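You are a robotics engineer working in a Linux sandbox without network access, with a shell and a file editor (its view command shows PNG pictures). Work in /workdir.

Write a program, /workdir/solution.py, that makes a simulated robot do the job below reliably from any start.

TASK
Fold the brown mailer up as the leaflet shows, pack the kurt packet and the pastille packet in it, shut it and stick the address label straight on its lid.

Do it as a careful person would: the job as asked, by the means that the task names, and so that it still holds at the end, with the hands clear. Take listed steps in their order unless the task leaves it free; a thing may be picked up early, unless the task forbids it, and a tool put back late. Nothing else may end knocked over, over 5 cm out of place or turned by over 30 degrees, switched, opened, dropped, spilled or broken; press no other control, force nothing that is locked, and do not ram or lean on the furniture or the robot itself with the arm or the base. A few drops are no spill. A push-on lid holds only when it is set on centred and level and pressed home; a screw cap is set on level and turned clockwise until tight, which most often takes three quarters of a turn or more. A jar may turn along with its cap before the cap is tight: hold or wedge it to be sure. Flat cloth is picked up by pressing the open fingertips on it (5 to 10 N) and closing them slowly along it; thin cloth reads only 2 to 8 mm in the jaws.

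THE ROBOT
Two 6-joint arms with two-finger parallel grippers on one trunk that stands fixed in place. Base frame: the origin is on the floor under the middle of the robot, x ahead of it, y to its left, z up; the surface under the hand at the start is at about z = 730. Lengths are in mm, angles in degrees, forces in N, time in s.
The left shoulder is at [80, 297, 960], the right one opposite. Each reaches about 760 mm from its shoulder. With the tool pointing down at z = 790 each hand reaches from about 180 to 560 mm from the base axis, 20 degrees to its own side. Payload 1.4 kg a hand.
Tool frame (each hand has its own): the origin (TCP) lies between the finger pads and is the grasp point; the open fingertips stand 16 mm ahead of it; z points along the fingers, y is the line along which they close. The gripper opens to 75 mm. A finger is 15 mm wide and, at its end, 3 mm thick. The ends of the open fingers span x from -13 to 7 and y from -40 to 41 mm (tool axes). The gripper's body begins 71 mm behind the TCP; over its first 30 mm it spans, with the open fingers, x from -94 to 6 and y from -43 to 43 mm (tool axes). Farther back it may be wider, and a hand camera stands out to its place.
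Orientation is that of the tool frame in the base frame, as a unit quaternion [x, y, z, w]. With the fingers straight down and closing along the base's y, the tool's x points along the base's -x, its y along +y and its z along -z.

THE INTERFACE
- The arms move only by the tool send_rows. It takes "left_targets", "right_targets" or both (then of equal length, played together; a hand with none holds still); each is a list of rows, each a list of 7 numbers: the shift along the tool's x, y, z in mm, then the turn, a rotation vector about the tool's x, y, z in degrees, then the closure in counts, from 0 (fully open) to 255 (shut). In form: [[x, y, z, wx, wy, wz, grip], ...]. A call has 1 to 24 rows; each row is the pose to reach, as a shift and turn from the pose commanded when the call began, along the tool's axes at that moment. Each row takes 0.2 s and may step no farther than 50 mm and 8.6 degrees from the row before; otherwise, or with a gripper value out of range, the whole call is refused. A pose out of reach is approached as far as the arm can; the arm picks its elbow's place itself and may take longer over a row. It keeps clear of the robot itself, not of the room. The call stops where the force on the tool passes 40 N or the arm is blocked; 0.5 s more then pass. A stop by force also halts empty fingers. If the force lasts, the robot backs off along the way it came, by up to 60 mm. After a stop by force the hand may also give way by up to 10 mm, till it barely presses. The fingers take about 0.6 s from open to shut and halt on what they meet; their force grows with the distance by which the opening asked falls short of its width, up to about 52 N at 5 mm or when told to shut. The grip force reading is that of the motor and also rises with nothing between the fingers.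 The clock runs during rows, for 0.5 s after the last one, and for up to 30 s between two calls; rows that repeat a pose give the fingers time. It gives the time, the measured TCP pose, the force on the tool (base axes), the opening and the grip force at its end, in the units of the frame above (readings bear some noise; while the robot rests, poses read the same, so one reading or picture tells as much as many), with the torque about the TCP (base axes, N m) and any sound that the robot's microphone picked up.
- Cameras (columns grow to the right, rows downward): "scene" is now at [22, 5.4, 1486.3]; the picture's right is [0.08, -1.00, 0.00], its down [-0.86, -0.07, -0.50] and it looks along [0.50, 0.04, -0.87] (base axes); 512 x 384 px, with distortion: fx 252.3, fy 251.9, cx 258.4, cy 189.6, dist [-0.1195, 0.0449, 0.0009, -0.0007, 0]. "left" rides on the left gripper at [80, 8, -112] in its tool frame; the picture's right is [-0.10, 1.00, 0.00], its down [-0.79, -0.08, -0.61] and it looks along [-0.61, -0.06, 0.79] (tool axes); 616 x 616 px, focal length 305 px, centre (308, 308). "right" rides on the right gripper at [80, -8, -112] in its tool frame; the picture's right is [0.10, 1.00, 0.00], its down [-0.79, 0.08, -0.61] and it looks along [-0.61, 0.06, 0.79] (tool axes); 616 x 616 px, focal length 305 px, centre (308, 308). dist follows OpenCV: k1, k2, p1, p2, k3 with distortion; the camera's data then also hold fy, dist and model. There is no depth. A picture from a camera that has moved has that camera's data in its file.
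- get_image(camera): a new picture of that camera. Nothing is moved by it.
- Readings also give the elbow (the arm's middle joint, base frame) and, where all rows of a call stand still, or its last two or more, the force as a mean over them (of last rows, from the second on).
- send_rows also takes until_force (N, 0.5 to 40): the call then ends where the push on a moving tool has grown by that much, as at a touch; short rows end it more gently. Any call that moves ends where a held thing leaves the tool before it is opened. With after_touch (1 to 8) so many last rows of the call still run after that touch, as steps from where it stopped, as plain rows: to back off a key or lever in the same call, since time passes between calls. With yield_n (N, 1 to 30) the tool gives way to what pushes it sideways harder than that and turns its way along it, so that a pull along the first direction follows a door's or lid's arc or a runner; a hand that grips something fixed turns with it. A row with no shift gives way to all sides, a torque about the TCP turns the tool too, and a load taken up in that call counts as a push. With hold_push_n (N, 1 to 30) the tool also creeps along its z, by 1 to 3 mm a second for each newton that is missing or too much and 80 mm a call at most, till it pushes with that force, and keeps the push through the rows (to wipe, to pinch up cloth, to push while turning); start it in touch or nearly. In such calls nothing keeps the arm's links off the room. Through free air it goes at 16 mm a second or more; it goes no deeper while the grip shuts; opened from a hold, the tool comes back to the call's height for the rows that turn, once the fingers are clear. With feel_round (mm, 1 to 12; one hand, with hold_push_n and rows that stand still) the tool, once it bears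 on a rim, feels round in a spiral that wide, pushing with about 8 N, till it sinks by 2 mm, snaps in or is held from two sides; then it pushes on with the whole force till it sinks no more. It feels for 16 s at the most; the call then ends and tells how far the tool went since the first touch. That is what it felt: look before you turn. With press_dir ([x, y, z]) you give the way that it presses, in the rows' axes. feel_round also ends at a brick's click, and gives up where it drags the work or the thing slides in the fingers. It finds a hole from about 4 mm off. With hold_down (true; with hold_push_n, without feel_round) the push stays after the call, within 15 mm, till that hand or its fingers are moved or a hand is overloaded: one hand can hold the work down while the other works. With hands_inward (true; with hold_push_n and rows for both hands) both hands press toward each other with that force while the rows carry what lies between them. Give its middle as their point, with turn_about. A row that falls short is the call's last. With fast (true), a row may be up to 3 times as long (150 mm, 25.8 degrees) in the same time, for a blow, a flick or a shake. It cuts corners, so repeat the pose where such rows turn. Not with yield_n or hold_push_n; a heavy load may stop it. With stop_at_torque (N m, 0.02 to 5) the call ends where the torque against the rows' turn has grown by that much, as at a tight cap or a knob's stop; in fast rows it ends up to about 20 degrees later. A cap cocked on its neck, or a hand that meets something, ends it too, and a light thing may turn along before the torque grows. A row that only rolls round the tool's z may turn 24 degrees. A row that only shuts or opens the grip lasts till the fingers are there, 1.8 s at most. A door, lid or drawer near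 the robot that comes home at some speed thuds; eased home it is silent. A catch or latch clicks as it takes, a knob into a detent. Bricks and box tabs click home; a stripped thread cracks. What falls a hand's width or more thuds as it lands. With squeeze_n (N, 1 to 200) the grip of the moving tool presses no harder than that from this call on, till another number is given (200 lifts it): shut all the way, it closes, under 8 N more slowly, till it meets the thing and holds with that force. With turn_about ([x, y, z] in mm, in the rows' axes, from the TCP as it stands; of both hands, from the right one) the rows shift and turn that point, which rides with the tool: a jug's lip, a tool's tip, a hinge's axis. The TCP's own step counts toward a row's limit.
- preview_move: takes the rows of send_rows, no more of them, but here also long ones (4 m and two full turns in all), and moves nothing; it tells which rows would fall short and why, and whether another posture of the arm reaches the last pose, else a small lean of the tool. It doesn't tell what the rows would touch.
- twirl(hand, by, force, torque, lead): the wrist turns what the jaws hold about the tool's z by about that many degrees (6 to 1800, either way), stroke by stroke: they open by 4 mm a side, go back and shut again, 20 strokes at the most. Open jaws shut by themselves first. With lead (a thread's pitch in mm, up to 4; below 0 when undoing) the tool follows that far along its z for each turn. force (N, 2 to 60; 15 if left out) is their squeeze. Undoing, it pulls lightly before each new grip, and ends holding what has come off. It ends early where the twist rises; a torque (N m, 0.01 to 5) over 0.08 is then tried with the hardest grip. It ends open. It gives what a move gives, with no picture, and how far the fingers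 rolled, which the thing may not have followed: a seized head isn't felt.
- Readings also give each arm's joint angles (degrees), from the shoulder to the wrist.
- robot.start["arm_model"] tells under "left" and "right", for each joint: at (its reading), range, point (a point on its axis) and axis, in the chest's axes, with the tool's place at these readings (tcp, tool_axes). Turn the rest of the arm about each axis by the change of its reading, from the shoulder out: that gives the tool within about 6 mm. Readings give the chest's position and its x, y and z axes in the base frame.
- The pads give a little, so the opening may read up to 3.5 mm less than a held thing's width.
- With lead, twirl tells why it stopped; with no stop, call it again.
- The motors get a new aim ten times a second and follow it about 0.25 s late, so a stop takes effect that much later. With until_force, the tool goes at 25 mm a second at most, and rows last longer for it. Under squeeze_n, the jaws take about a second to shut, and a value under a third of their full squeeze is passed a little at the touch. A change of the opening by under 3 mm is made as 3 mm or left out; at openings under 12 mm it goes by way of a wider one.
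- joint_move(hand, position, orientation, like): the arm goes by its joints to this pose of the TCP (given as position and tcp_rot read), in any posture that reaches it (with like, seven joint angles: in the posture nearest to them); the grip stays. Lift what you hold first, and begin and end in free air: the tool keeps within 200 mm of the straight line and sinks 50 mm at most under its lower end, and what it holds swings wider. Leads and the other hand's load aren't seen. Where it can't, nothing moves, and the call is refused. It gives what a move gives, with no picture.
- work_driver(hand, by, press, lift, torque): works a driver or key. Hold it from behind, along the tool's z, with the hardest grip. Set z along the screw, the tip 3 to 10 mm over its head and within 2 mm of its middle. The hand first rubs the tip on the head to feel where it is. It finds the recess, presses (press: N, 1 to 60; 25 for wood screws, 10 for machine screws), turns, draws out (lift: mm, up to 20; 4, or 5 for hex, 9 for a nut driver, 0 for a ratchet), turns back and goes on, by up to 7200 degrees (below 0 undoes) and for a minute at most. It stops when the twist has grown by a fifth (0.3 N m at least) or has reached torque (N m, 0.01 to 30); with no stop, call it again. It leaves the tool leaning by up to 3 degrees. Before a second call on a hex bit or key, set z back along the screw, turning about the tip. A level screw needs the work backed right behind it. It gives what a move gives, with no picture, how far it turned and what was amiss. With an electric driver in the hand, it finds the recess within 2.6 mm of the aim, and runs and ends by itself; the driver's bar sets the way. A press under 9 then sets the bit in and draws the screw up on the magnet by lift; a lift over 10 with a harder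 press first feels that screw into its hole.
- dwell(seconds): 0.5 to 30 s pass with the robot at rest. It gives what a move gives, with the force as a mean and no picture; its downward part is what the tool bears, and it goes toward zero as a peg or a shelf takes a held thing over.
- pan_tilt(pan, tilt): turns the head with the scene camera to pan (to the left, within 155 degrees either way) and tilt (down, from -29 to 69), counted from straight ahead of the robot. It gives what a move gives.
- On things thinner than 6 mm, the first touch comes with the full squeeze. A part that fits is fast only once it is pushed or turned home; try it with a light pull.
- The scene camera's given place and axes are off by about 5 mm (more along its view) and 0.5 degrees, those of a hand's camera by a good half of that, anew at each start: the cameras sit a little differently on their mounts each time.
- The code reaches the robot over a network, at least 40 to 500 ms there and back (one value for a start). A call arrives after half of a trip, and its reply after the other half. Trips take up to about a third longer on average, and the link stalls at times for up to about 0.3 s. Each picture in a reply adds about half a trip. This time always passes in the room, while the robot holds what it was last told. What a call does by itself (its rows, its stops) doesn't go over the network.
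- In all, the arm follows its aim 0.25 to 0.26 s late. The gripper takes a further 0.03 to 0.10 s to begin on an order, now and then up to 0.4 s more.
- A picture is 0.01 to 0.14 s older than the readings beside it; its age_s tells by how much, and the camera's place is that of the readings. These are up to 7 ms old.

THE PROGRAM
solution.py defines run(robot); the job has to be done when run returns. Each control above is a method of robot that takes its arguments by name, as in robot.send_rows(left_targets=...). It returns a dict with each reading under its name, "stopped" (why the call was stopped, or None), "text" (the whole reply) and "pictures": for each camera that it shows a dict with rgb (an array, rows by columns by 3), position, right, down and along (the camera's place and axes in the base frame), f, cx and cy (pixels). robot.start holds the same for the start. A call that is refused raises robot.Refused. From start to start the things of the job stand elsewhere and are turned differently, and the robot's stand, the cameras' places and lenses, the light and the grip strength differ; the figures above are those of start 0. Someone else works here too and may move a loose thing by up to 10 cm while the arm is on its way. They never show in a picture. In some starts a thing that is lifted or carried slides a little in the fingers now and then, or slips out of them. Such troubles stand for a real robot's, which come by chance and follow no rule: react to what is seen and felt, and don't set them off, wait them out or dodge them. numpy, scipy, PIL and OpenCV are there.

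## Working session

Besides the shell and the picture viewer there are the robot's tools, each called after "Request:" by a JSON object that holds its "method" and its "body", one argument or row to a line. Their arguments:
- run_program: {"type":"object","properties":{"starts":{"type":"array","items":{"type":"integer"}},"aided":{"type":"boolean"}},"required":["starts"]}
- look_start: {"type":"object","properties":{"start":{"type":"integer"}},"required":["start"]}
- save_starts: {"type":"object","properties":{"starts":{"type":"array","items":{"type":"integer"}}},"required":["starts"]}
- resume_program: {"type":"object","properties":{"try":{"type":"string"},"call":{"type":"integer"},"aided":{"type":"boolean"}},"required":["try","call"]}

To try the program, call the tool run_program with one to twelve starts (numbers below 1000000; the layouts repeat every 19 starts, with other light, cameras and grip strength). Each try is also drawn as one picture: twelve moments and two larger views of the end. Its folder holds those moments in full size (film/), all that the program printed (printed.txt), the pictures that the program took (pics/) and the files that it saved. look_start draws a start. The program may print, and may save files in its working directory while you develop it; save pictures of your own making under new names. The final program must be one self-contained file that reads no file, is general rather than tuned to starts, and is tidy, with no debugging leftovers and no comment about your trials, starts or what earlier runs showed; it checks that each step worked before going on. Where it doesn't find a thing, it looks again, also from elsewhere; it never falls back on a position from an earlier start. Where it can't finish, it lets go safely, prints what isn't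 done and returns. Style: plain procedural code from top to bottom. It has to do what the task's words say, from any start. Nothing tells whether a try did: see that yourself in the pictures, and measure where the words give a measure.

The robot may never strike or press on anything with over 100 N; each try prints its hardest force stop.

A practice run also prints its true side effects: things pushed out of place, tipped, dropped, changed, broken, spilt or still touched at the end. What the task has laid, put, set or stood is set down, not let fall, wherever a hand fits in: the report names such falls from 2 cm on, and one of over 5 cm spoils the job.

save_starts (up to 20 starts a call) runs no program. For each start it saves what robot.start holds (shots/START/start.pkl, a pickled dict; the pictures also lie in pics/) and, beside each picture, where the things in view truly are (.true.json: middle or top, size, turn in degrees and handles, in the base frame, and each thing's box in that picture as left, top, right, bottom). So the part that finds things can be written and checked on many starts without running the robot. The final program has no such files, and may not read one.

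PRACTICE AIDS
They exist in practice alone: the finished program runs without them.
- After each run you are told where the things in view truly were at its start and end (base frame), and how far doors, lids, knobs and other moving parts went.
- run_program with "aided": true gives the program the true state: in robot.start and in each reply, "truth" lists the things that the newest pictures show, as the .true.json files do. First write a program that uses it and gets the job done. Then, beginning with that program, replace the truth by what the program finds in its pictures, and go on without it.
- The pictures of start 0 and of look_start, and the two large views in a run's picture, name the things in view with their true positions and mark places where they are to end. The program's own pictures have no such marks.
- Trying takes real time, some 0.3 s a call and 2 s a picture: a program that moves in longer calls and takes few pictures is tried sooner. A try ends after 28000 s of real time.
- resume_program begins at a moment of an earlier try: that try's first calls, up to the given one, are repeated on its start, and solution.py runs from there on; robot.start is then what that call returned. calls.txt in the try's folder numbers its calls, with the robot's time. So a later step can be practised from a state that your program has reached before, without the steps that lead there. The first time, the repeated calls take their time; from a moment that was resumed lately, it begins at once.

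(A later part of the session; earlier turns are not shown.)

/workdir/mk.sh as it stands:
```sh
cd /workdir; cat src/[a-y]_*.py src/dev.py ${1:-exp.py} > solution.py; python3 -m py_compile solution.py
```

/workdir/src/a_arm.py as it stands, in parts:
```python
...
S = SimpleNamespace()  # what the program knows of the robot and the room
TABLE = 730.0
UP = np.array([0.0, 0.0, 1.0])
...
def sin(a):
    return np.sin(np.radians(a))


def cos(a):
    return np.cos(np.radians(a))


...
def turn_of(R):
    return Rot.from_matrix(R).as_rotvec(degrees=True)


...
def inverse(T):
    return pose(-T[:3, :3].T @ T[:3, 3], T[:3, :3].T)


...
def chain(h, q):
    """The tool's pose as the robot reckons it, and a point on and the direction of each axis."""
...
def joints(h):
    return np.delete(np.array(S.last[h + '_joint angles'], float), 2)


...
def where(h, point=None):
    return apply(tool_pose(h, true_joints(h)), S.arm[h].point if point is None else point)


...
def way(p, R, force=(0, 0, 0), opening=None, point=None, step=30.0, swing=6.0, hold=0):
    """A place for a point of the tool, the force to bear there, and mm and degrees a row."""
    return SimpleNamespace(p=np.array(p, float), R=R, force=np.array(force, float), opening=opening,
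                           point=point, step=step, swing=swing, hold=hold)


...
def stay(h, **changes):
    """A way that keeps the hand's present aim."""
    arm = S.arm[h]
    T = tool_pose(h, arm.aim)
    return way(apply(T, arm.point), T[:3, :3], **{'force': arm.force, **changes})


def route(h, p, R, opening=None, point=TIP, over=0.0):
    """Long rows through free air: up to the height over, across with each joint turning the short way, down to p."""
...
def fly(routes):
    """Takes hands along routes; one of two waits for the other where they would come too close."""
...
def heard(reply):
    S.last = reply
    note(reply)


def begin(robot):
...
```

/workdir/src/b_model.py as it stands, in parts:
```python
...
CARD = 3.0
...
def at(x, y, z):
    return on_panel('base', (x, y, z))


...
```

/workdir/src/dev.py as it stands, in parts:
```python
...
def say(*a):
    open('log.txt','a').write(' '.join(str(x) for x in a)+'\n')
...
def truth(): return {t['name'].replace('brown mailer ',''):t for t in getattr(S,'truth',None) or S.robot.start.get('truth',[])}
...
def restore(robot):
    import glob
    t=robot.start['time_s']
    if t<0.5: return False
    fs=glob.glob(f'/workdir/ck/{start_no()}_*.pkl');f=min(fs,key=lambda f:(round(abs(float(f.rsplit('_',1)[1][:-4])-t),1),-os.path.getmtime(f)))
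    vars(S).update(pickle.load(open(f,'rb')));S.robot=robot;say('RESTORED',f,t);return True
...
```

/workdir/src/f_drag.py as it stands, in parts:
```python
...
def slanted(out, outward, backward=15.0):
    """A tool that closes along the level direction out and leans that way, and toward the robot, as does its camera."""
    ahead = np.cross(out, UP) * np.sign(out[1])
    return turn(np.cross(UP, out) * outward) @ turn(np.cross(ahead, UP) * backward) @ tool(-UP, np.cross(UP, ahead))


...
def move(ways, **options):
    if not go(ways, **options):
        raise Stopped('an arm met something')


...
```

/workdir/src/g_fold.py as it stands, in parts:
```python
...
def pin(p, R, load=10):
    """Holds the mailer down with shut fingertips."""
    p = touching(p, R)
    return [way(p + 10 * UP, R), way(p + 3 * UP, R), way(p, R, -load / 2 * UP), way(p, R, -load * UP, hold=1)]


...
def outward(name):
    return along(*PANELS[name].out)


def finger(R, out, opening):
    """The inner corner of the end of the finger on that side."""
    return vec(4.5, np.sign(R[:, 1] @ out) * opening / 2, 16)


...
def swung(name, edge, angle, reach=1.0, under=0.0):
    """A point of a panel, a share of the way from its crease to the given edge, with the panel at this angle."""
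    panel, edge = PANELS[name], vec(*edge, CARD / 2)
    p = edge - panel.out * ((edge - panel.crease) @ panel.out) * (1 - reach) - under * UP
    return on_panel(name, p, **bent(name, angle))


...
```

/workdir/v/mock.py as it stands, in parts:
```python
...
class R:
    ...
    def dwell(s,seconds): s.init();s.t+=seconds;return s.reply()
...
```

```bash
cd /workdir && ls runs | tail -22 | tr '\n' ' '; echo; sed -n '/CHECKPOINT/,$p' runs/022_start22/log.txt | cut -c1-200 | head -14; grep -n "lift_edge" -B3 runs/022_start22/solution.py | sed -n '5,24p' | cut -c1-170; grep -a "row\|lift" runs/020_*/log.txt | cut -c1-200 | head -14
```

```text
021_start37 022_start22 022_start29 022_start37 023_start117 023_start60 023_start79 023_start98 024_start29 025_start117 025_start60 025_start98 026_start29 027_start61 028_start68 028_start80 029_start41 029_start56 030_start41 031_start24 031_start29 031_start56 
CHECKPOINT placed 85.6
    row3 t90.0 r aim[  0 -35   3] off[-2  2  5] w0 box [430, -16, 731] 0.0 {}
    row6 t91.2 r aim[  0 -35   3] off[0 2 4] w0 box [430, -16, 731] 0.0 {}
    row3 t94.2 l aim[  0 317   1] off[-3 -2  3] w75 r aim[  0 -35   3] off[-1  3  4] w0 box [430, -16, 731] 0.0 {}
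    row6 t95.4 l aim[  0 309   1] off[-3  5  3] w75 r aim[  0 -35   3] off[-1  3  5] w0 box [430, -16, 731] 0.0 {}
    row9 t96.6 l aim[  0 308   1] off[-4  5  2] w75 r aim[  0 -35   3] off[-1  4  5] w0 box [430, -16, 731] 0.0 {}
    row12 t97.8 l aim[  0 305  20] off[-3  0 -1] w75 r aim[  0 -35   3] off[-1  5  5] w0 box [430, -16, 731] 0.0 {lid2, B2}
    row15 t99.1 l aim[  0 288  44] off[-2 14 -7] w75 r aim[  0 -35   3] off[-1  5  5] w0 box [430, -16, 731] 0.0 {lid5, B4}
    row18 t100.3 l aim[  0 299  31] off[-4  7 -2] w75 r aim[  0 -35   3] off[1 3 5] w0 box [430, -16, 731] 0.0 {tuck1, lid4, B3}
    row21 t101.1 l aim[  0 319  37] off[-1  3 -3] w75 r aim[  0 -35   3] off[1 3 5] w0 box [430, -16, 731] 0.0 {tuck1}
  LOOK 7 t101 share 0.69 x 424±0.5(430) y -17±0.1(-16) yaw -0±0.1(0) tuck 3±1.4(1) lid -2±0.4(0)
    row3 t104.7 l aim[  0 295   6] off[-1  8  2] w0 box [430, -16, 731] 0.0 {}
    row6 t105.9 l aim[  0 262  85] off[ 1 -1  4] w0 box [430, -16, 731] 0.0 {}
    row9 t107.1 l aim[  0 182 159] off[-2 -2  1] w0 box [430, -16, 731] 0.0 {}
--
1110-    R = slanted(front, 48, 12)
1111-    fly({'right': route('right', at(0, -35, 25), R, opening=0, over=TABLE + 110)})
1112-    move({'right': pin('right', at(0, -35, CARD), R, 12)})
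1113:    lift_edge('left', 'tuck', (0, 308))
```

```bash
cd /workdir && ls -d runs/020*; f=$(ls -d runs/020*|head -1); n=$(grep -n "def get_picture\|def rep" $f/solution.py | tail -1 | cut -d: -f1); tail -n 42 $f/solution.py | cut -c1-220; cut -c1-230 $f/log.txt | head -24
```

```text
runs/020_start54
def angles(): return {SHORT.get(k,k):round(v['now']) for k,v in truth().items() if abs(v.get('now',0))>1}
def rep(h,tag=''):
    m=truth().get('brown mailer',{})
    say(tag,h[0],'t',S.last['time_s'],'at',apply(inverse(S.M),where(h)),'dq',true_joints(h)-S.arm[h].aim,'F',S.M[:3,:3].T@S.last[h+'_ft_force'],'w',width(h),m.get('centre'),m.get('yaw'),m.get('tilt'),str(angles()).replac
def checkpoint(name):
    d={k:v for k,v in vars(S).items() if k not in('robot',)}
    pickle.dump(d,open(f'/workdir/ck/{start_no()}_{S.last["time_s"]:.1f}.pkl','wb'));say('CHECKPOINT',name,S.last['time_s'])
def restore(robot):
    import glob
    t=robot.start['time_s']
    if t<0.5: return False
    fs=glob.glob(f'/workdir/ck/{start_no()}_*.pkl');f=min(fs,key=lambda f:(round(abs(float(f.rsplit('_',1)[1][:-4])-t),1),-os.path.getmtime(f)))
    vars(S).update(pickle.load(open(f,'rb')));S.robot=robot;say('RESTORED',f,t);return True
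def campic(h,tag):
    S.pics.append((tag,h,joints(h),give(h,S.arm[h]),S.last[h+'_ft_force'],S.last[h+'_ft_torque'],snap(h),truth()['brown mailer'] if 'brown mailer' in truth() else None));pickle.dump(S.pics,open('flex.pkl','wb'))
def work():
    for k in SIDE: S.arm[k].trim=np.zeros(6)
    anchor('left');rep('left','anchored')
    h='left';out=Md(0,-1,0);R=turn(Md(-1,0,0)*-32)@lean(80,17);sg=np.sign(R[:,1]@out);pt=vec(4.5,sg*38.5,16);say('room',room(h,M(-40,-138,0),R,75,pt),R[:,2])
    def at(a,r): return M(-40,-64-r*cos(a)-3*sin(a),1.5+r*sin(a)-3*cos(a))
    go({h:[way(M(-40,-137,60),R,opening=75,point=pt,step=40,swing=7),way(M(-40,-137,20),R,step=15,hold=2)]});rep(h,'above');go({h:way(M(-40,-135,4),R,step=6,hold=1)});rep(h,'low');settle(h);rep(h,'settled');go({h:way(M(-
    a=10;F=0
    for goal in(60,90,120,150):
        for k in range(6):
            now=truth()['front wall']['now']
            if now>goal-3: break
            if k: F=min(14,F+(a-now)*.17)
            a0=a;a=min(goal,now+22)
            go({h:[way(at(t,50),R,force=Md(0,sin(t),cos(t))*F,step=8,hold=int(t==a)) for t in np.linspace(a0,a,3)[1:]]});rep(h,'cmd %d F %.1f'%(a,F))
            if truth()['front wall']['now']<15: raise GiveUp('missed')
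        rep('right','   pin');c=truth()['front wall']['now'];back=max(15,c*.5-15)
        go({h:[way(at(t,50),R,step=12) for t in np.linspace(c,back,5)]+[way(at(back,50),R,hold=2)]});rep(h,'RELEASED from %d'%c)
        a=truth()['front wall']['now'];F=0
        if goal==60:
            go({h:way(at(back,85),R)});R=lean(120,36,-15)
            go({h:[way(at(back,85),R,opening=0,point=TIP,hold=2),way(at(back,50),R,step=15)]})
        go({h:way(at(a,50),R,step=12)})
    snap('scene');checkpoint('swept')
def run(robot):
    begin(robot);restore(robot)
    try: work()
    except GiveUp as e: say('GAVE UP',e)
RESTORED /workdir/ck/54_72.3.pkl 73.0
anchored l t 74.2 at [-258.1 -219.9  229.9] dq [ 0.3 -0.1  0.4  0.5  1.1  1. ] F [ 1.3 -1.7 -2. ] w 75.0 [441.0, 25.0, 731.0] -105.0 0 {F: 10, iR: 17}
room 29.995512477037536 [ 0.4 -0.4 -0.8]
above l t 79.4 at [ -42.8 -140.7   16.5] dq [-0.2  0.4  0.3 -0.   0.1  0.7] F [-0.3  0.3  3.3] w 75.0 [441.0, 25.0, 731.0] -105.0 0 {F: 10, iR: 17}
low l t 81.0 at [ -44.7 -141.1    0.2] dq [-0.3  0.2  0.4  0.7  0.   0.5] F [ 0.2 -0.8  5.2] w 75.0 [441.0, 25.0, 731.0] -105.0 0 {F: 10, iR: 17}
settled l t 84.5 at [ -36.6 -128.8    7.5] dq [-0.  -0.1 -0.9  0.1  0.   0.1] F [-2.   1.5 -5.8] w 75.0 [441.0, 25.0, 731.0] -105.0 0 {F: 10, iR: 17}
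under l t 86.3 at [ -36.3 -122.1    1.2] dq [ 0.5  0.3 -0.   0.5 -0.8  0.2] F [-0.9 -8.1  3.7] w 75.0 [441.0, 25.0, 731.0] -105.0 0 {F: 10, iR: 17}
cmd 31 F 0.0 l t 88.1 at [ -39.3 -121.    17.5] dq [ 0.2  0.5  0.5  1.4 -1.5  0.3] F [ 2.1 -2.8 -6.8] w 75.0 [441.0, 25.0, 731.0] -105.0 0 {F: 18, iR: 17}
cmd 39 F 2.3 l t 89.5 at [ -41.2 -119.9   22.5] dq [ 0.2  0.4  0.4  2.4 -1.3  0. ] F [ 2.1 -5.8 -8.6] w 75.0 [441.0, 25.0, 731.0] -105.0 0 {F: 23, iR: 17}
cmd 45 F 5.1 l t 90.9 at [ -40.9 -114.9   29.7] dq [ 0.2 -0.4  0.8  2.  -1.2 -0.4] F [ 0.4 -7.9 -7.9] w 75.0 [441.0, 25.0, 731.0] -105.0 0 {F: 35, iR: 17}
cmd 57 F 6.8 l t 92.3 at [-36.7 -79.5  53.8] dq [-0.2 -0.9 -0.7 -1.3  0.2 -0.8] F [ 0.3 -3.8 -8.2] w 75.0 [441.0, 25.0, 731.0] -105.0 0 {F: 80, iR: 17}
   pin r t 92.3 at [23.5 20.4  8.7] dq [ 0.5 -1.2  1.2 -1.3 -0.9  0.5] F [-1.   1.3 19.3] w 0.0 [441.0, 25.0, 731.0] -105.0 0 {F: 80, iR: 17}
RELEASED from 79 l t 95.1 at [ -41.1 -113.2   17.6] dq [-0.2  0.2  0.4 -0.2 -0.4  0. ] F [-1.9  1.6  3.4] w 75.0 [441.0, 25.0, 731.0] -105.0 0 {F: 40, iR: 17}
cmd 63 F 0.0 l t 102.6 at [ -36.2 -103.3   39.2] dq [ 0.4  0.1  0.6  1.7 -1.7  0.2] F [ 1.7 -3.1 -6. ] w 0.0 [442.0, 25.0, 731.0] -106.0 0 {F: 53, iR: 17}
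cmd 75 F 1.8 l t 104.0 at [-36.8 -86.1  46.9] dq [ 0.2  0.   0.2  0.8 -1.2 -0.1] F [ -1.3 -10.    3.3] w 0.0 [442.0, 25.0, 731.0] -106.0 0 {F: 73, iR: 17}
cmd 90 F 2.1 l t 105.3 at [-36.3 -71.3  49.6] dq [ 0.3  0.1  0.4 -0.1 -1.  -0.3] F [ -0.3 -11.1   2.7] w 0.0 [442.0, 25.0, 731.0] -106.0 0 {F: 87, iR: 17}
   pin r t 105.3 at [24.2 21.   8.4] dq [ 0.4 -1.2  1.3 -1.4 -0.9  0.4] F [-1.2  2.1 18.5] w 0.0 [442.0, 25.0, 731.0] -106.0 0 {F: 87, iR: 17}
RELEASED from 87 l t 108.6 at [ -36.  -119.5   19.8] dq [ 0.5 -0.1  0.3  1.2 -1.2  0.7] F [-1.8 -1.   5.8] w 0.0 [442.0, 25.0, 731.0] -106.0 0 {F: 35, iR: 17}
cmd 61 F 0.0 l t 111.3 at [-37.5 -99.1  40.3] dq [ 0.5  0.1  0.3  1.1 -0.6  0.1] F [ 2.4 -1.9 -6.3] w 0.0 [442.0, 25.0, 731.0] -106.0 0 {F: 58, iR: 17}
cmd 80 F 0.5 l t 113.1 at [-37.5 -83.4  47.4] dq [ 0.4 -0.   0.2  1.2 -0.7 -0.2] F [ -0.5 -10.7   3.3] w 0.0 [442.0, 25.0, 731.0] -106.0 0 {F: 75, iR: 17}
cmd 96 F 1.5 l t 114.5 at [-37.  -68.1  47.6] dq [ 0.3  0.3  0.1  0.9 -1.  -0. ] F [  0.4 -10.5   1.2] w 0.0 [442.0, 25.0, 731.0] -106.0 0 {F: 90, iR: 17}
cmd 111 F 2.6 l t 115.9 at [-36.8 -55.   44.8] dq [ 0.4  0.3  0.3  0.5 -0.8  0.1] F [  0.1 -12.2   1.6] w 0.0 [442.0, 24.0, 731.0] -106.0 0 {F: 105, iR: 17}
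cmd 120 F 3.7 l t 117.3 at [-37.2 -47.6  43.2] dq [ 0.4  0.1  0.5  0.3 -0.7 -0.6] F [  0.2 -11.1   2.4] w 0.0 [442.0, 24.0, 731.0] -106.0 0 {F: 113, iR: 17}
cmd 120 F 5.0 l t 118.9 at [-37.5 -44.7  43.7] dq [ 0.2  0.4 -0.1  0.5 -0.7 -0.6] F [  0.3 -10.6   2.4] w 0.0 [442.0, 24.0, 731.0] -106.0 0 {F: 116, iR: 17}
```

```bash
cd /workdir && ls runs | head -40 | tr '\n' ' '; for f in runs/01[6-9]_start54; do echo == $f; sed -n '/^def work/,/^def run/p' $f/solution.py | cut -c1-330 | head -22; done
```

```text
002_start0 003_start0 004_start0 005_start0 005_start12 005_start7 007_start10 007_start29 007_start48 007_start67 008_start23 008_start4 008_start42 009_start12 009_start4 010_start12 010_start23 010_start31 010_start4 011_start1 011_start19 012_start12 012_start31 013_start12 013_start31 013_start50 014_start16 014_start35 014_start54 015_start16 015_start35 015_start54 016_start54 017_start54 018_start54 019_start16 019_start4 020_start54 021_start21 021_start22 == runs/016_start54
== runs/017_start54
def work():
    snap('scene');true_frame();S.pics=[]
    h='right';R=lean(-100,22);p=M(30,25,3)
    go({h:[way(p+UP*60,R,opening=0,point=TIP,step=45,swing=8),way(p+UP*8,R,hold=2)]});campic(h,'above')
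    go({h:way(p-UP*2,R,step=3,hold=2)});campic(h,'touch');rep(h,'touch')
    for f in(8,16,24,18):
        go({h:way(p,R,force=-UP*f,hold=3)});campic(h,f);rep(h,'pin %d'%f)
    snap('scene');checkpoint('pinned')
    h='left';out=Md(0,-1,0);R=turn(Md(-1,0,0)*-32)@lean(80,17);sg=np.sign(R[:,1]@out);pt=vec(4.5,sg*38.5,16);say('room',room(h,M(-40,-138,0),R,75,pt),R[:,2])
    def at(a,r): return M(-40,-64-r*cos(a)-3*sin(a),1.5+r*sin(a)-3*cos(a))
    go({h:[way(M(-40,-135,60),R,opening=75,point=pt,step=45,swing=8),way(M(-40,-135,8),R,hold=1),way(M(-40,-133,0),R,step=4,hold=1),way(M(-40,-116,0),R,step=5,hold=1)]});rep(h,'under')
    a=10;F=0
    for goal in(60,90,120,150):
        for k in range(6):
            now=truth()['front wall']['now']
            if now>goal-3: break
            if k: F=min(14,F+(a-now)*.17)
            a0=a;a=min(goal,now+22)
            go({h:[way(at(t,50),R,force=Md(0,sin(t),cos(t))*F,step=8,hold=int(t==a)) for t in np.linspace(a0,a,3)[1:]]});rep(h,'cmd %d F %.1f'%(a,F))
            if truth()['front wall']['now']<15: raise GiveUp('missed')
        rep('right','   pin');c=truth()['front wall']['now'];back=max(15,c*.5-15)
        go({h:[way(at(t,50),R,step=12) for t in np.linspace(c,back,5)]+[way(at(back,50),R,hold=2)]});rep(h,'RELEASED from %d'%c)
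== runs/018_start54
def work():
    h='left';out=Md(0,-1,0);R=turn(Md(-1,0,0)*-32)@lean(80,17);sg=np.sign(R[:,1]@out);pt=vec(4.5,sg*38.5,16);say('room',room(h,M(-40,-138,0),R,75,pt),R[:,2])
    def at(a,r): return M(-40,-64-r*cos(a)-3*sin(a),1.5+r*sin(a)-3*cos(a))
    go({h:[way(M(-40,-137,60),R,opening=75,point=pt,step=40,swing=7),way(M(-40,-137,20),R,step=15,hold=2)]});rep(h,'above');go({h:[way(M(-40,-135,-1),R,step=5,hold=1),way(M(-40,-114,-1),R,step=5,hold=1)]});rep(h,'under')
    a=10;F=0
    for goal in(60,90,120,150):
        for k in range(6):
            now=truth()['front wall']['now']
            if now>goal-3: break
            if k: F=min(14,F+(a-now)*.17)
            a0=a;a=min(goal,now+22)
            go({h:[way(at(t,50),R,force=Md(0,sin(t),cos(t))*F,step=8,hold=int(t==a)) for t in np.linspace(a0,a,3)[1:]]});rep(h,'cmd %d F %.1f'%(a,F))
            if truth()['front wall']['now']<15: raise GiveUp('missed')
        rep('right','   pin');c=truth()['front wall']['now'];back=max(15,c*.5-15)
        go({h:[way(at(t,50),R,step=12) for t in np.linspace(c,back,5)]+[way(at(back,50),R,hold=2)]});rep(h,'RELEASED from %d'%c)
        a=truth()['front wall']['now'];F=0
        if goal==60:
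            go({h:way(at(back,85),R)});R=lean(120,36,-15)
            go({h:[way(at(back,85),R,opening=0,point=TIP,hold=2),way(at(back,50),R,step=15)]})
        go({h:way(at(a,50),R,step=12)})
    snap('scene');checkpoint('swept')
def run(robot):
```

```bash
cd /workdir && for f in runs/014_start54 runs/015_start54 runs/016_start54; do echo == $f; n=$(grep -n "def restore" $f/solution.py | cut -d: -f1); tail -n +$((n+6)) $f/solution.py | cut -c1-260 | head -28 | grep -v "^def run\|begin(robot" | tail -22 ; done | tail -30; cut -c1-200 runs/016_start54/log.txt | head -24
```

```text
    park={h:way([300,330*s,960],DOWN) for h,s in SIDE.items()}
    go(park);snap('scene');say(list(truth()))
    sq,push={16:(8,16),35:(12,20),54:(16,24)}[n]
    clamp_lift('left',(-40,-126.3,0),(0,1,0),(-1,0,0),sq,push,38,'front')
    go(park)
    clamp_lift('right',(229.3,0,0),(-1,0,0),(0,-1,0),sq,push,44,'right')
    go(park);snap('scene');rep('left','end');checkpoint('lifted')
== runs/016_start54
    "tool whose top leans toward that side, camera toward cam"
    z=-UP*cos(angle)-unit(toward)*sin(angle);return tool(z,np.cross(z,cam))
def pin(h,p,R,push):
    go({h:[way(p+UP*60,R,opening=0,point=TIP,step=45,swing=8),way(p+UP*8,R,hold=2),way(p-UP*1,R,step=4,hold=1),way(p,R,force=-UP*push/2,hold=1),way(p,R,force=-UP*push,hold=1)]});rep(h,'pinned')
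    pin('right',M(30,25,3),lean(Md(1,.3,0),25,Md(1,.3,0)),18)
    h='left';R=lean(Md(-.75,-.66,0),42,Md(.66,-.75,0));R=lean(Md(-.6,-.8,0),42,Md(-.8,.6,0))
    def at(a,r): return M(-40,-64-r*cos(a)-3*sin(a),1.5+r*sin(a)-3*cos(a))
    go({h:[way(M(-40,-140,60),R,opening=0,point=TIP,step=45,swing=8),way(M(-40,-138,8),R,hold=1),way(M(-40,-135,0),R,step=4,hold=1),way(M(-40,-117,0),R,step=5,hold=1)]});rep(h,'under')
    a=10
    for goal in(60,90,120,145,170):
        for k in range(14):
            now=truth()['front wall']['now']
            if now>goal-2: break
            b=min(a+25,a+goal-now+3);a0=a;a=b
            extra=max(0,a-now-25)
            go({h:[way(at(min(t,now+25,172),50),R,force=Md(0,sin(now),cos(now))*extra*.2,step=8,hold=int(t==b)) for t in np.linspace(a0,b,3)[1:]]});rep(h,'cmd %d extra %d'%(a,extra));rep('right','    pin')
        c=truth()['front wall']['now'];back=max(15,c*.4-15)
        go({h:[way(at(t,50),R,step=12) for t in np.linspace(c,back,5)]+[way(at(back,50),R,hold=2)]});rep(h,'RELEASED from %d'%c)
        if goal==90: snap('scene');snap('left')
        a=truth()['front wall']['now']
        go({h:way(at(a,50),R,step=12)})
    snap('scene');checkpoint('swept')
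RESTORED /workdir/ck/54_56.7.pkl 57.0
['brown mailer', 'kurt packet', 'inside', 'pastille packet', 'address label', 'label feeder', 'left front ear', 'right inner wall', 'left inner wall', 'left wall top', 'left outer wall', 'front wall',
pinned r t 64.3 at [24.4 20.5  8.4] dq [ 0.5 -1.1  1.1 -1.1 -0.8  0.9] F [ 1.   1.6 19.2] w 0.0 [441.0, 25.0, 731.0] -105.0 0 {F: 10, iR: 17}
  TEXT 69.3 ["left hand out of reach, approached as far as the arm can: row 18 (row 18: the arm would meet the robot's body; short by 13.0 mm and 8.0 degrees)"]
under l t 71.9 at [ -80.3 -150.5   67.1] dq [ -0.1 -39.2   0.4  45.6   7.1  20.4] F [-0.2 -6.8  1.9] w 0.0 [441.0, 25.0, 731.0] -105.0 0 {F: 10, iR: 17}
cmd 35 extra 0 l t 73.9 at [ -85.5 -134.1   89. ] dq [ -2.3 -31.7  -3.3  41.6   6.   18.5] F [ 2.6 -0.4 -5.6] w 0.0 [441.0, 25.0, 731.0] -105.0 0 {F: 10, iR: 17}
    pin r t 73.9 at [24.3 20.6  8.4] dq [ 0.5 -1.1  1.1 -1.1 -0.8  0.8] F [-0.   1.3 21.2] w 0.0 [441.0, 25.0, 731.0] -105.0 0 {F: 10, iR: 17}
cmd 60 extra 25 l t 75.5 at [ -85.3 -105.6  110.8] dq [ -3.9 -31.6  -4.9  37.5   6.7  15.1] F [ 2.  -0.3 -3.5] w 0.0 [441.0, 25.0, 731.0] -105.0 0 {F: 10, iR: 17}
    pin r t 75.5 at [24.3 20.6  8.4] dq [ 0.5 -1.1  1.1 -1.1 -0.8  0.8] F [-0.6  1.3 20.7] w 0.0 [441.0, 25.0, 731.0] -105.0 0 {F: 10, iR: 17}
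cmd 85 extra 50 l t 77.1 at [-89.  -75.7 138.9] dq [ -5.2 -31.4  -6.4  32.3   9.   11.9] F [ 1.4 -1.1 -3.6] w 0.0 [441.0, 25.0, 731.0] -105.0 0 {F: 10, iR: 17}
    pin r t 77.1 at [24.3 20.6  8.4] dq [ 0.5 -1.1  1.1 -1.1 -0.8  0.8] F [-0.   0.9 20.2] w 0.0 [441.0, 25.0, 731.0] -105.0 0 {F: 10, iR: 17}
cmd 110 extra 75 l t 78.7 at [-91.2 -47.8 172.5] dq [ -6.1 -31.2  -7.6  25.3  11.2   9. ] F [ 1.6 -2.4 -1.9] w 0.0 [441.0, 25.0, 731.0] -105.0 0 {F: 10, iR: 17}
    pin r t 78.7 at [24.3 20.6  8.4] dq [ 0.5 -1.1  1.1 -1.1 -0.8  0.8] F [-0.3  1.  21.4] w 0.0 [441.0, 25.0, 731.0] -105.0 0 {F: 10, iR: 17}
cmd 135 extra 100 l t 80.3 at [-95.6 -25.  207.8] dq [ -7.1 -31.   -9.   19.1  12.9   5.8] F [ 1.2 -1.3 -2.7] w 0.0 [441.0, 25.0, 731.0] -105.0 0 {F: 10, iR: 17}
    pin r t 80.3 at [24.3 20.6  8.4] dq [ 0.5 -1.1  1.1 -1.1 -0.8  0.8] F [-0.5  0.8 20.6] w 0.0 [441.0, 25.0, 731.0] -105.0 0 {F: 10, iR: 17}
cmd 160 extra 125 l t 81.9 at [-99.3  -6.6 246. ] dq [ -8.1 -30.8 -10.3  12.6  14.    2.6] F [ 0.5 -1.7 -2.6] w 0.0 [441.0, 25.0, 731.0] -105.0 0 {F: 10, iR: 17}
    pin r t 81.9 at [24.3 20.6  8.4] dq [ 0.5 -1.1  1.1 -1.1 -0.8  0.8] F [-0.9  0.9 21.1] w 0.0 [441.0, 25.0, 731.0] -105.0 0 {F: 10, iR: 17}
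cmd 185 extra 150 l t 83.3 at [-103.1    6.2  281.8] dq [ -8.7 -30.5 -11.9   7.1  15.4  -0. ] F [ 0.8 -3.1 -2.4] w 0.0 [441.0, 25.0, 731.0] -105.0 0 {F: 10, iR: 17}
    pin r t 83.3 at [24.3 20.6  8.4] dq [ 0.5 -1.1  1.1 -1.1 -0.8  0.8] F [ 0.1 -0.1 20.8] w 0.0 [441.0, 25.0, 731.0] -105.0 0 {F: 10, iR: 17}
cmd 210 extra 175 l t 84.7 at [-106.7   11.8  293.5] dq [ -9.2 -30.4 -13.3   6.9  16.   -1.7] F [ 0.2 -3.  -2.4] w 0.0 [441.0, 25.0, 731.0] -105.0 0 {F: 10, iR: 17}
    pin r t 84.7 at [24.3 20.6  8.4] dq [ 0.5 -1.1  1.1 -1.1 -0.8  0.8] F [ 0.4  0.8 21.5] w 0.0 [441.0, 25.0, 731.0] -105.0 0 {F: 10, iR: 17}
cmd 235 extra 200 l t 86.1 at [-111.3   17.2  304.8] dq [ -9.9 -30.2 -14.6   6.8  16.4  -3.3] F [ 0.4 -2.8 -2.2] w 0.0 [441.0, 25.0, 731.0] -105.0 0 {F: 10, iR: 17}
    pin r t 86.1 at [24.3 20.6  8.4] dq [ 0.5 -1.1  1.1 -1.1 -0.8  0.8] F [ 0.9  1.3 21.8] w 0.0 [441.0, 25.0, 731.0] -105.0 0 {F: 10, iR: 17}
cmd 260 extra 225 l t 87.5 at [-115.6   23.1  316.9] dq [-10.4 -29.9 -16.4   7.   17.2  -4.5] F [ 0.6 -4.2 -1.3] w 0.0 [441.0, 25.0, 731.0] -105.0 0 {F: 10, iR: 17}
```

```bash
cd /workdir && sed -n '/^def clamp_lift/,/^def work/p' runs/015_start54/solution.py | cut -c1-240 | head -16; for s in 16 35 54; do grep -a "front\|right" runs/015_start$s/log.txt | grep -a " t " | sed 's/dq \[[^]]*\]//' | cut -c1-150 | tail -7; done
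```

```text
def clamp_lift(h,edge,inward,side,squeeze,push,lift,tag):
    inward=Md(*inward);side=Md(*side);z=-UP*cos(15)-side*sin(15)
    sg=1 if np.cross(inward,z)@side>0 else -1
    R0=tool(z,inward*sg);axis=np.cross(UP,inward)
    pt=vec(4.5,sg*38.5,16);p=M(*edge)+inward*70+UP*3
    R=turn(-axis*3)@R0
    go({h:[way(p+UP*40,R,opening=75,point=pt,step=45,swing=8),way(p+UP*8,R,hold=2)]});rep(h,tag+' above')
    go({h:[way(p-UP*2,R,step=4,hold=1),way(p-UP*2,R,force=-UP*push/2,hold=1),way(p-UP*2,R,force=-UP*push,hold=1)]});rep(h,'pressed')
    say('outer tip',apply(inverse(S.M),where(h,pt*[1,-1,1])))
    go({h:way(p-UP*2,R,force=-UP*push,opening=58,hold=5)},squeeze_n=squeeze);rep(h,'squeezed')
    pt=vec(4.5,sg*(width(h)/2+1),16)
    for a in np.linspace(0,lift,5)[1:]:
        go({h:way(p-UP*2,turn(axis*a)@R,force=-UP*push,point=pt,swing=2.5,hold=1)});rep(h,'lift %d'%a)
    go({h:way(p-UP*2,turn(axis*a)@R,force=-UP*push,opening=75,hold=3)})
    go({h:[way(p,turn(axis*a)@R,hold=1),way(p+UP*50+inward*20,turn(axis*a)@R)]});rep(h,'released')
def run(robot):
front above l t 7.1 at [-41.  -58.2   9. ]  w 74.9 [424.0, 29.0, 731.0] -109.0 0 {}
right above r t 28.6 at [156.4  -6.6  10.3]  w 74.9 [440.0, 21.0, 732.0] -110.0 0 {}
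front above l t 6.9 at [-39.8 -59.1   7.6]  w 75.0 [424.0, 29.0, 731.0] -109.0 0 {}
right above r t 28.3 at [157.8  -9.4   3.4]  w 75.0 [434.0, 24.0, 732.0] -109.0 0 {F: 3}
front above l t 7.6 at [-40.  -60.3   9.2]  w 75.0 [424.0, 29.0, 731.0] -109.0 0 {}
right above r t 31.7 at [158.5 -10.2  10.4]  w 75.0 [441.0, 25.0, 732.0] -106.0 0 {F: 10}
```

```bash
cd /workdir && cat > exp.py <<'EOF'
def lag(h):
    D=inverse(chain(h,joints(h))[0])@S.arm[h].sent;return '%s lag %.0fmm %.1fdeg'%(h[0],np.linalg.norm(D[:3,3]),np.linalg.norm(turn_of(D[:3,:3])))
def tk(): return truth().get('tuck flap',{}).get('now',0)
def trial(h,name,edge,opening,lean_,back_,push,side=1):
    out=outward(name);R=slanted(out,lean_,back_);start=swung(name,edge,0,under=1)
    pt=finger(R,out,opening) if opening else finger(R,-out,6)
    if side<0: pt=finger(R,-out,opening+6)
    held=S.pinned
    fly({h: route(h, start + 6 * out + 18 * UP, R, opening=opening, point=pt)})
    a=[way(start + 4 * out + z * UP, R) for z in (10, 4)] + [way(start + 4 * out, R, -3 * UP, hold=1)]
    a+=[way(start + gap * out, R, -2 * UP - p * out) for gap, p in ((0, push*.35), (-3, push*.65), (-4, push), (-4, push))]
    move({h:a,'right':[way(held.p,held.R,-9*UP+max(0,-w.force@out-3)*out) for w in a]});z2=(where(h)-start);log=[]
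    def rec(): log.append('%.1f/%.1f'%((where(h)-start-z2)[2],tk()*0.985))
    def up(*angs):
        move({h:[way(swung(name, edge, ang, under=1)-4*out, R, -push * (cos(ang) * out + sin(ang) * UP) + .8 * UP) for ang in angs]});rec()
    up(2,6,10);heard(S.robot.dwell(seconds=1));rec();up(15);y=(where(h)-start)[1]
    say('open',opening,'lean',lean_,back_,'push',push,'| edge',z2[1:],'rise/edge',*log,'y %.0f'%y,lag('left'),lag('right'))
    move({h:[way(start+6*UP,R,-2*out),way(start+8*UP+3*out,R),way(start+8*out+18*UP,R)],'right':way(held.p,held.R,-9*UP)})
def work():
    front=outward('front');held,holding=at(0, 216, CARD), slanted(front, 45, 12)
    R=slanted(-front,12)
    fly({'left':route('left',at(0,330,40),R,over=TABLE+100),'right':route('right', held + 24 * UP, holding, opening=0, over=TABLE + 100)})
    move({'right':pin(held,holding,9)});S.pinned=stay('right');say(lag('right'))
    for v in ((45,12,15,6),(45,12,15,9),(45,3,2,6),(75,-3,2,6),(75,-3,12,6),(0,0,2,6),(0,-30,2,6),(0,12,15,6),(45,12,15,4)):
        try: trial('left','tuck',(0,308),*v)
        except Stopped: say('stopped',v);raise
def run(robot):
    begin(robot);restore(robot)
    try: work()
    except GiveUp as e: say('GAVE UP',e)
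EOF
sh mk.sh && python3 v/mock.py 41 69.5 2>&1 | tail -3
```

```text
mock ok: 79 s, 56 calls, 0 pictures
```

Request:
{"method": "resume_program", "body": {
  "try": "runs/029_start41",
  "call": 44,
  "aided": true
}}

```text
start 41: the program ran to its end; ended at 151 s after 56 calls; force stops 0; side effects: kp box lid is still touched; picture: runs/032_start41/film.png
truly, at the start (base frame, mm): brown mailer middle [503.0, -78.0, 731.0], turned 48.0 degrees; kurt packet middle [394.0, 370.0, 740.0], turned 1.0 degrees; brown mailer inside top [500.0, -76.0, 733.0], turned 48.0 degrees; pastille packet middle [515.0, 479.0, 739.0], turned -69.0 degrees; address label middle [405.0, -359.0, 805.0], turned -104.0 degrees; brown mailer tuck flap middle [297.0, 110.0, 731.0], turned to -0.0 degrees (shut 90.0, open 0.0); label feeder middle [437.0, -367.0, 767.0], turned -104.0 degrees; brown mailer lid middle [364.0, 50.0, 731.0], turned to -0.0 degrees (shut 90.0, open 0.0); brown mailer right lid wing middle [437.0, 132.0, 731.0], turned to 0.0 degrees (shut 90.0, open 0.0); brown mailer left lid wing middle [288.0, -31.0, 731.0], turned to 0.0 degrees (shut 90.0, open 0.0); brown mailer back wall middle [433.0, -14.0, 731.0], turned to -0.0 degrees (shut 90.0, open 0.0); brown mailer left inner wall middle [369.0, -225.0, 731.0], turned to 0.0 degrees (shut 90.0, open 0.0); brown mailer right back ear middle [517.0, 76.0, 731.0], turned to 0.0 degrees (shut 90.0, open 0.0); brown mailer left wall top middle [392.0, -200.0, 731.0], turned to 0.0 degrees (shut 90.0, open 0.0); brown mailer left back ear middle [350.0, -106.0, 731.0], turned to 0.0 degrees (shut 90.0, open 0.0); brown mailer left front ear middle [489.0, -233.0, 731.0], turned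 to -0.0 degrees (shut 90.0, open 0.0)
truly, at the end (base frame, mm): brown mailer middle [425.0, -32.0, 732.0], turned 0.0 degrees; kurt packet middle [379.0, 408.0, 740.0], turned 1.0 degrees; brown mailer inside top [425.0, -28.0, 733.0], turned 0.0 degrees; pastille packet middle [515.0, 479.0, 739.0], turned -69.0 degrees; address label middle [405.0, -359.0, 805.0], turned -104.0 degrees; brown mailer lid middle [427.0, 157.0, 731.0], turned to -0.0 degrees (shut 90.0, open 0.0); brown mailer tuck flap middle [427.0, 247.0, 732.0], turned to 1.2 degrees (shut 90.0, open 0.0); brown mailer left lid wing middle [316.0, 159.0, 732.0], turned to 0.3 degrees (shut 90.0, open 0.0); brown mailer right lid wing middle [537.0, 157.0, 732.0], turned to 0.2 degrees (shut 90.0, open 0.0); brown mailer back wall middle [426.0, 63.0, 732.0], turned to -0.0 degrees (shut 90.0, open 0.0); brown mailer left back ear middle [302.0, 63.0, 732.0], turned to 0.3 degrees (shut 90.0, open 0.0); brown mailer right back ear middle [549.0, 61.0, 732.0], turned to 0.3 degrees (shut 90.0, open 0.0); brown mailer left outer wall middle [295.0, -31.0, 731.0], turned to -0.0 degrees (shut 90.0, open 0.0); brown mailer right outer wall middle [555.0, -34.0, 732.0], turned to 0.0 degrees (shut 90.0, open 0.0); brown mailer left wall top middle [260.0, -31.0, 731.0], turned to -0.0 degrees (shut 90.0, open 0.0); brown mailer right wall top middle [590.0, -34.0, 732.0], turned to -0.0 degrees (shut 90.0, open 0.0)
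truly, parts that move: brown mailer tuck flap turns from 90 (shut) to 0 (open) degrees: -0 at the start, -0 to 7.3 on the way, 1.2 at the end; brown mailer lid turns from 90 (shut) to 0 (open) degrees: -0 at the start, -0 to -0 on the way, -0 at the end; brown mailer right lid wing turns from 90 (shut) to 0 (open) degrees: 0 at the start, 0 to 0.2 on the way, 0.2 at the end; brown mailer left lid wing turns from 90 (shut) to 0 (open) degrees: 0 at the start, 0 to 0.3 on the way, 0.3 at the end; brown mailer back wall turns from 90 (shut) to 0 (open) degrees: -0 at the start, -0.1 to -0 on the way, -0 at the end; brown mailer left inner wall turns from 90 (shut) to 0 (open) degrees: 0 at the start, 0 to 0 on the way, 0 at the end; brown mailer right back ear turns from 90 (shut) to 0 (open) degrees: 0 at the start, 0 to 0.3 on the way, 0.3 at the end; brown mailer left wall top turns from 90 (shut) to 0 (open) degrees: 0 at the start, 0 to 0 on the way, -0 at the end
```

```bash
cd /workdir && cut -c1-220 runs/032_start41/log.txt
```

```text
RESTORED /workdir/ck/41_69.5.pkl 69.5
r lag 92mm 12.7deg
open 45 lean 12 15 push 6 | edge [3.4 1. ] rise/edge 4.7/3.4 5.0/3.7 8.6/7.1 y -4 l lag 37mm 6.3deg r lag 76mm 9.6deg
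open 45 lean 12 15 push 9 | edge [-15.5   1. ] rise/edge 6.0/4.0 6.5/5.0 8.9/7.2 y -16 l lag 39mm 7.1deg r lag 65mm 8.4deg
open 45 lean 3 2 push 6 | edge [-11.1  -0.2] rise/edge 6.0/4.1 6.3/4.3 7.7/5.1 y -15 l lag 32mm 4.9deg r lag 80mm 11.5deg
open 75 lean -3 2 push 6 | edge [-4.8  5.8] rise/edge 2.4/1.0 2.4/1.0 2.6/1.0 y -5 l lag 39mm 6.1deg r lag 80mm 11.5deg
open 75 lean -3 12 push 6 | edge [-5.   5.6] rise/edge 3.2/1.0 3.2/1.0 4.1/1.0 y -6 l lag 38mm 6.5deg r lag 80mm 11.5deg
open 0 lean 0 2 push 6 | edge [-3.1  0.2] rise/edge 5.5/4.3 5.5/4.6 10.0/0.7 y -20 l lag 29mm 4.5deg r lag 79mm 11.4deg
open 0 lean -30 2 push 6 | edge [-13.1   0.7] rise/edge 2.7/1.4 2.8/1.4 5.7/0.6 y -20 l lag 26mm 5.0deg r lag 80mm 11.7deg
open 0 lean 12 15 push 6 | edge [-16.9   1.8] rise/edge 6.4/1.4 8.3/1.4 14.3/1.4 y -30 l lag 16mm 1.8deg r lag 79mm 11.7deg
open 45 lean 12 15 push 4 | edge [3.  1.2] rise/edge 5.7/3.6 8.2/1.2 13.1/1.2 y -22 l lag 17mm 2.1deg r lag 90mm 13.7deg
```

```bash
cd /workdir && for s in 16 35 54; do echo == $s; grep -aE "^(lift|squeezed|released)" runs/015_start$s/log.txt | sed -E 's/ at \[.*\] w / w /; s/ t [0-9.]+//; s/\[[^]]*\] -?[0-9.]+ -?[0-9]+//' | tr '\n' '|' | cut -c1-700; echo; done; grep -aE "^(cmd|REL)" runs/020_start54/log.txt | sed -E 's/ l t .*\{/ {/; s/, iR: 17//' | tr '\n' '|' | cut -c1-900
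```

```text
== 16
squeezed l w 59.3  {}|lift 9 l w 58.5  {}|lift 19 l w 58.1  {}|lift 28 l w 58.1  {}|lift 38 l w 58.1  {}|released l w 74.9  {}|squeezed r w 57.4  {}|lift 11 r w 58.5  {}|lift 22 r w 58.1  {}|lift 33 r w 58.1  {}|lift 44 r w 58.1  {}|released r w 74.9  {}|

== 35
squeezed l w 59.6  {}|lift 9 l w 59.3  {F: 11}|lift 19 l w 59.3  {F: 20}|lift 28 l w 57.7  {F: 2}|lift 38 l w 56.8  {F: 3}|released l w 75.0  {F: 3}|squeezed r w 73.4  {F: 3}|lift 11 r w 70.8  {iR: 6, tR: 6, F: 3}|lift 22 r w 70.4  {iR: 13, tR: 11, F: 3}|lift 33 r w 57.7  {tR: 1, F: 3}|lift 44 r w 57.5  {tR: 1, F: 3}|released r w 75.0  {tR: 1, F: 3}|

== 54
squeezed l w 61.3  {}|lift 9 l w 60.8  {F: 11}|lift 19 l w 60.2  {F: 20}|lift 28 l w 58.9  {F: 30}|lift 38 l w 55.4  {F: 10}|released l w 75.0  {F: 10}|squeezed r w 70.6  {tR: 1, F: 10}|lift 11 r w 70.1  {iR: 6, tR: 6, F: 10}|lift 22 r w 66.6  {iR: 16, tR: 8, F: 10}|lift 33 r w 65.8  {iR: 28, tR: 7, F: 10}|lift 44 r w 64.2  {iR: 43, tR: 4, F: 10}|released r w 75.0  {iR: 17, F: 10}|

cmd 31 F 0.0 {F: 18}|cmd 39 F 2.3 {F: 23}|cmd 45 F 5.1 {F: 35}|cmd 57 F 6.8 {F: 80}|RELEASED from 79 {F: 40}|cmd 63 F 0.0 {F: 53}|cmd 75 F 1.8 {F: 73}|cmd 90 F 2.1 {F: 87}|RELEASED from 87 {F: 35}|cmd 61 F 0.0 {F: 58}|cmd 80 F 0.5 {F: 75}|cmd 96 F 1.5 {F: 90}|cmd 111 F 2.6 {F: 105}|cmd 120 F 3.7 {F: 113}|cmd 120 F 5.0 {F: 116}|RELEASED from 115 {F: 62}|cmd 90 F 0.0 {F: 85}|cmd 106 F 1.0 {F: 100}|cmd 121 F 2.3 {F: 114}|cmd 136 F 3.5 {F: 127}|cmd 148 F 5.1 {F: 132}|cmd 150 F 8.0 {F: 133}|RELEASED from 133 {F: 75}|
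```

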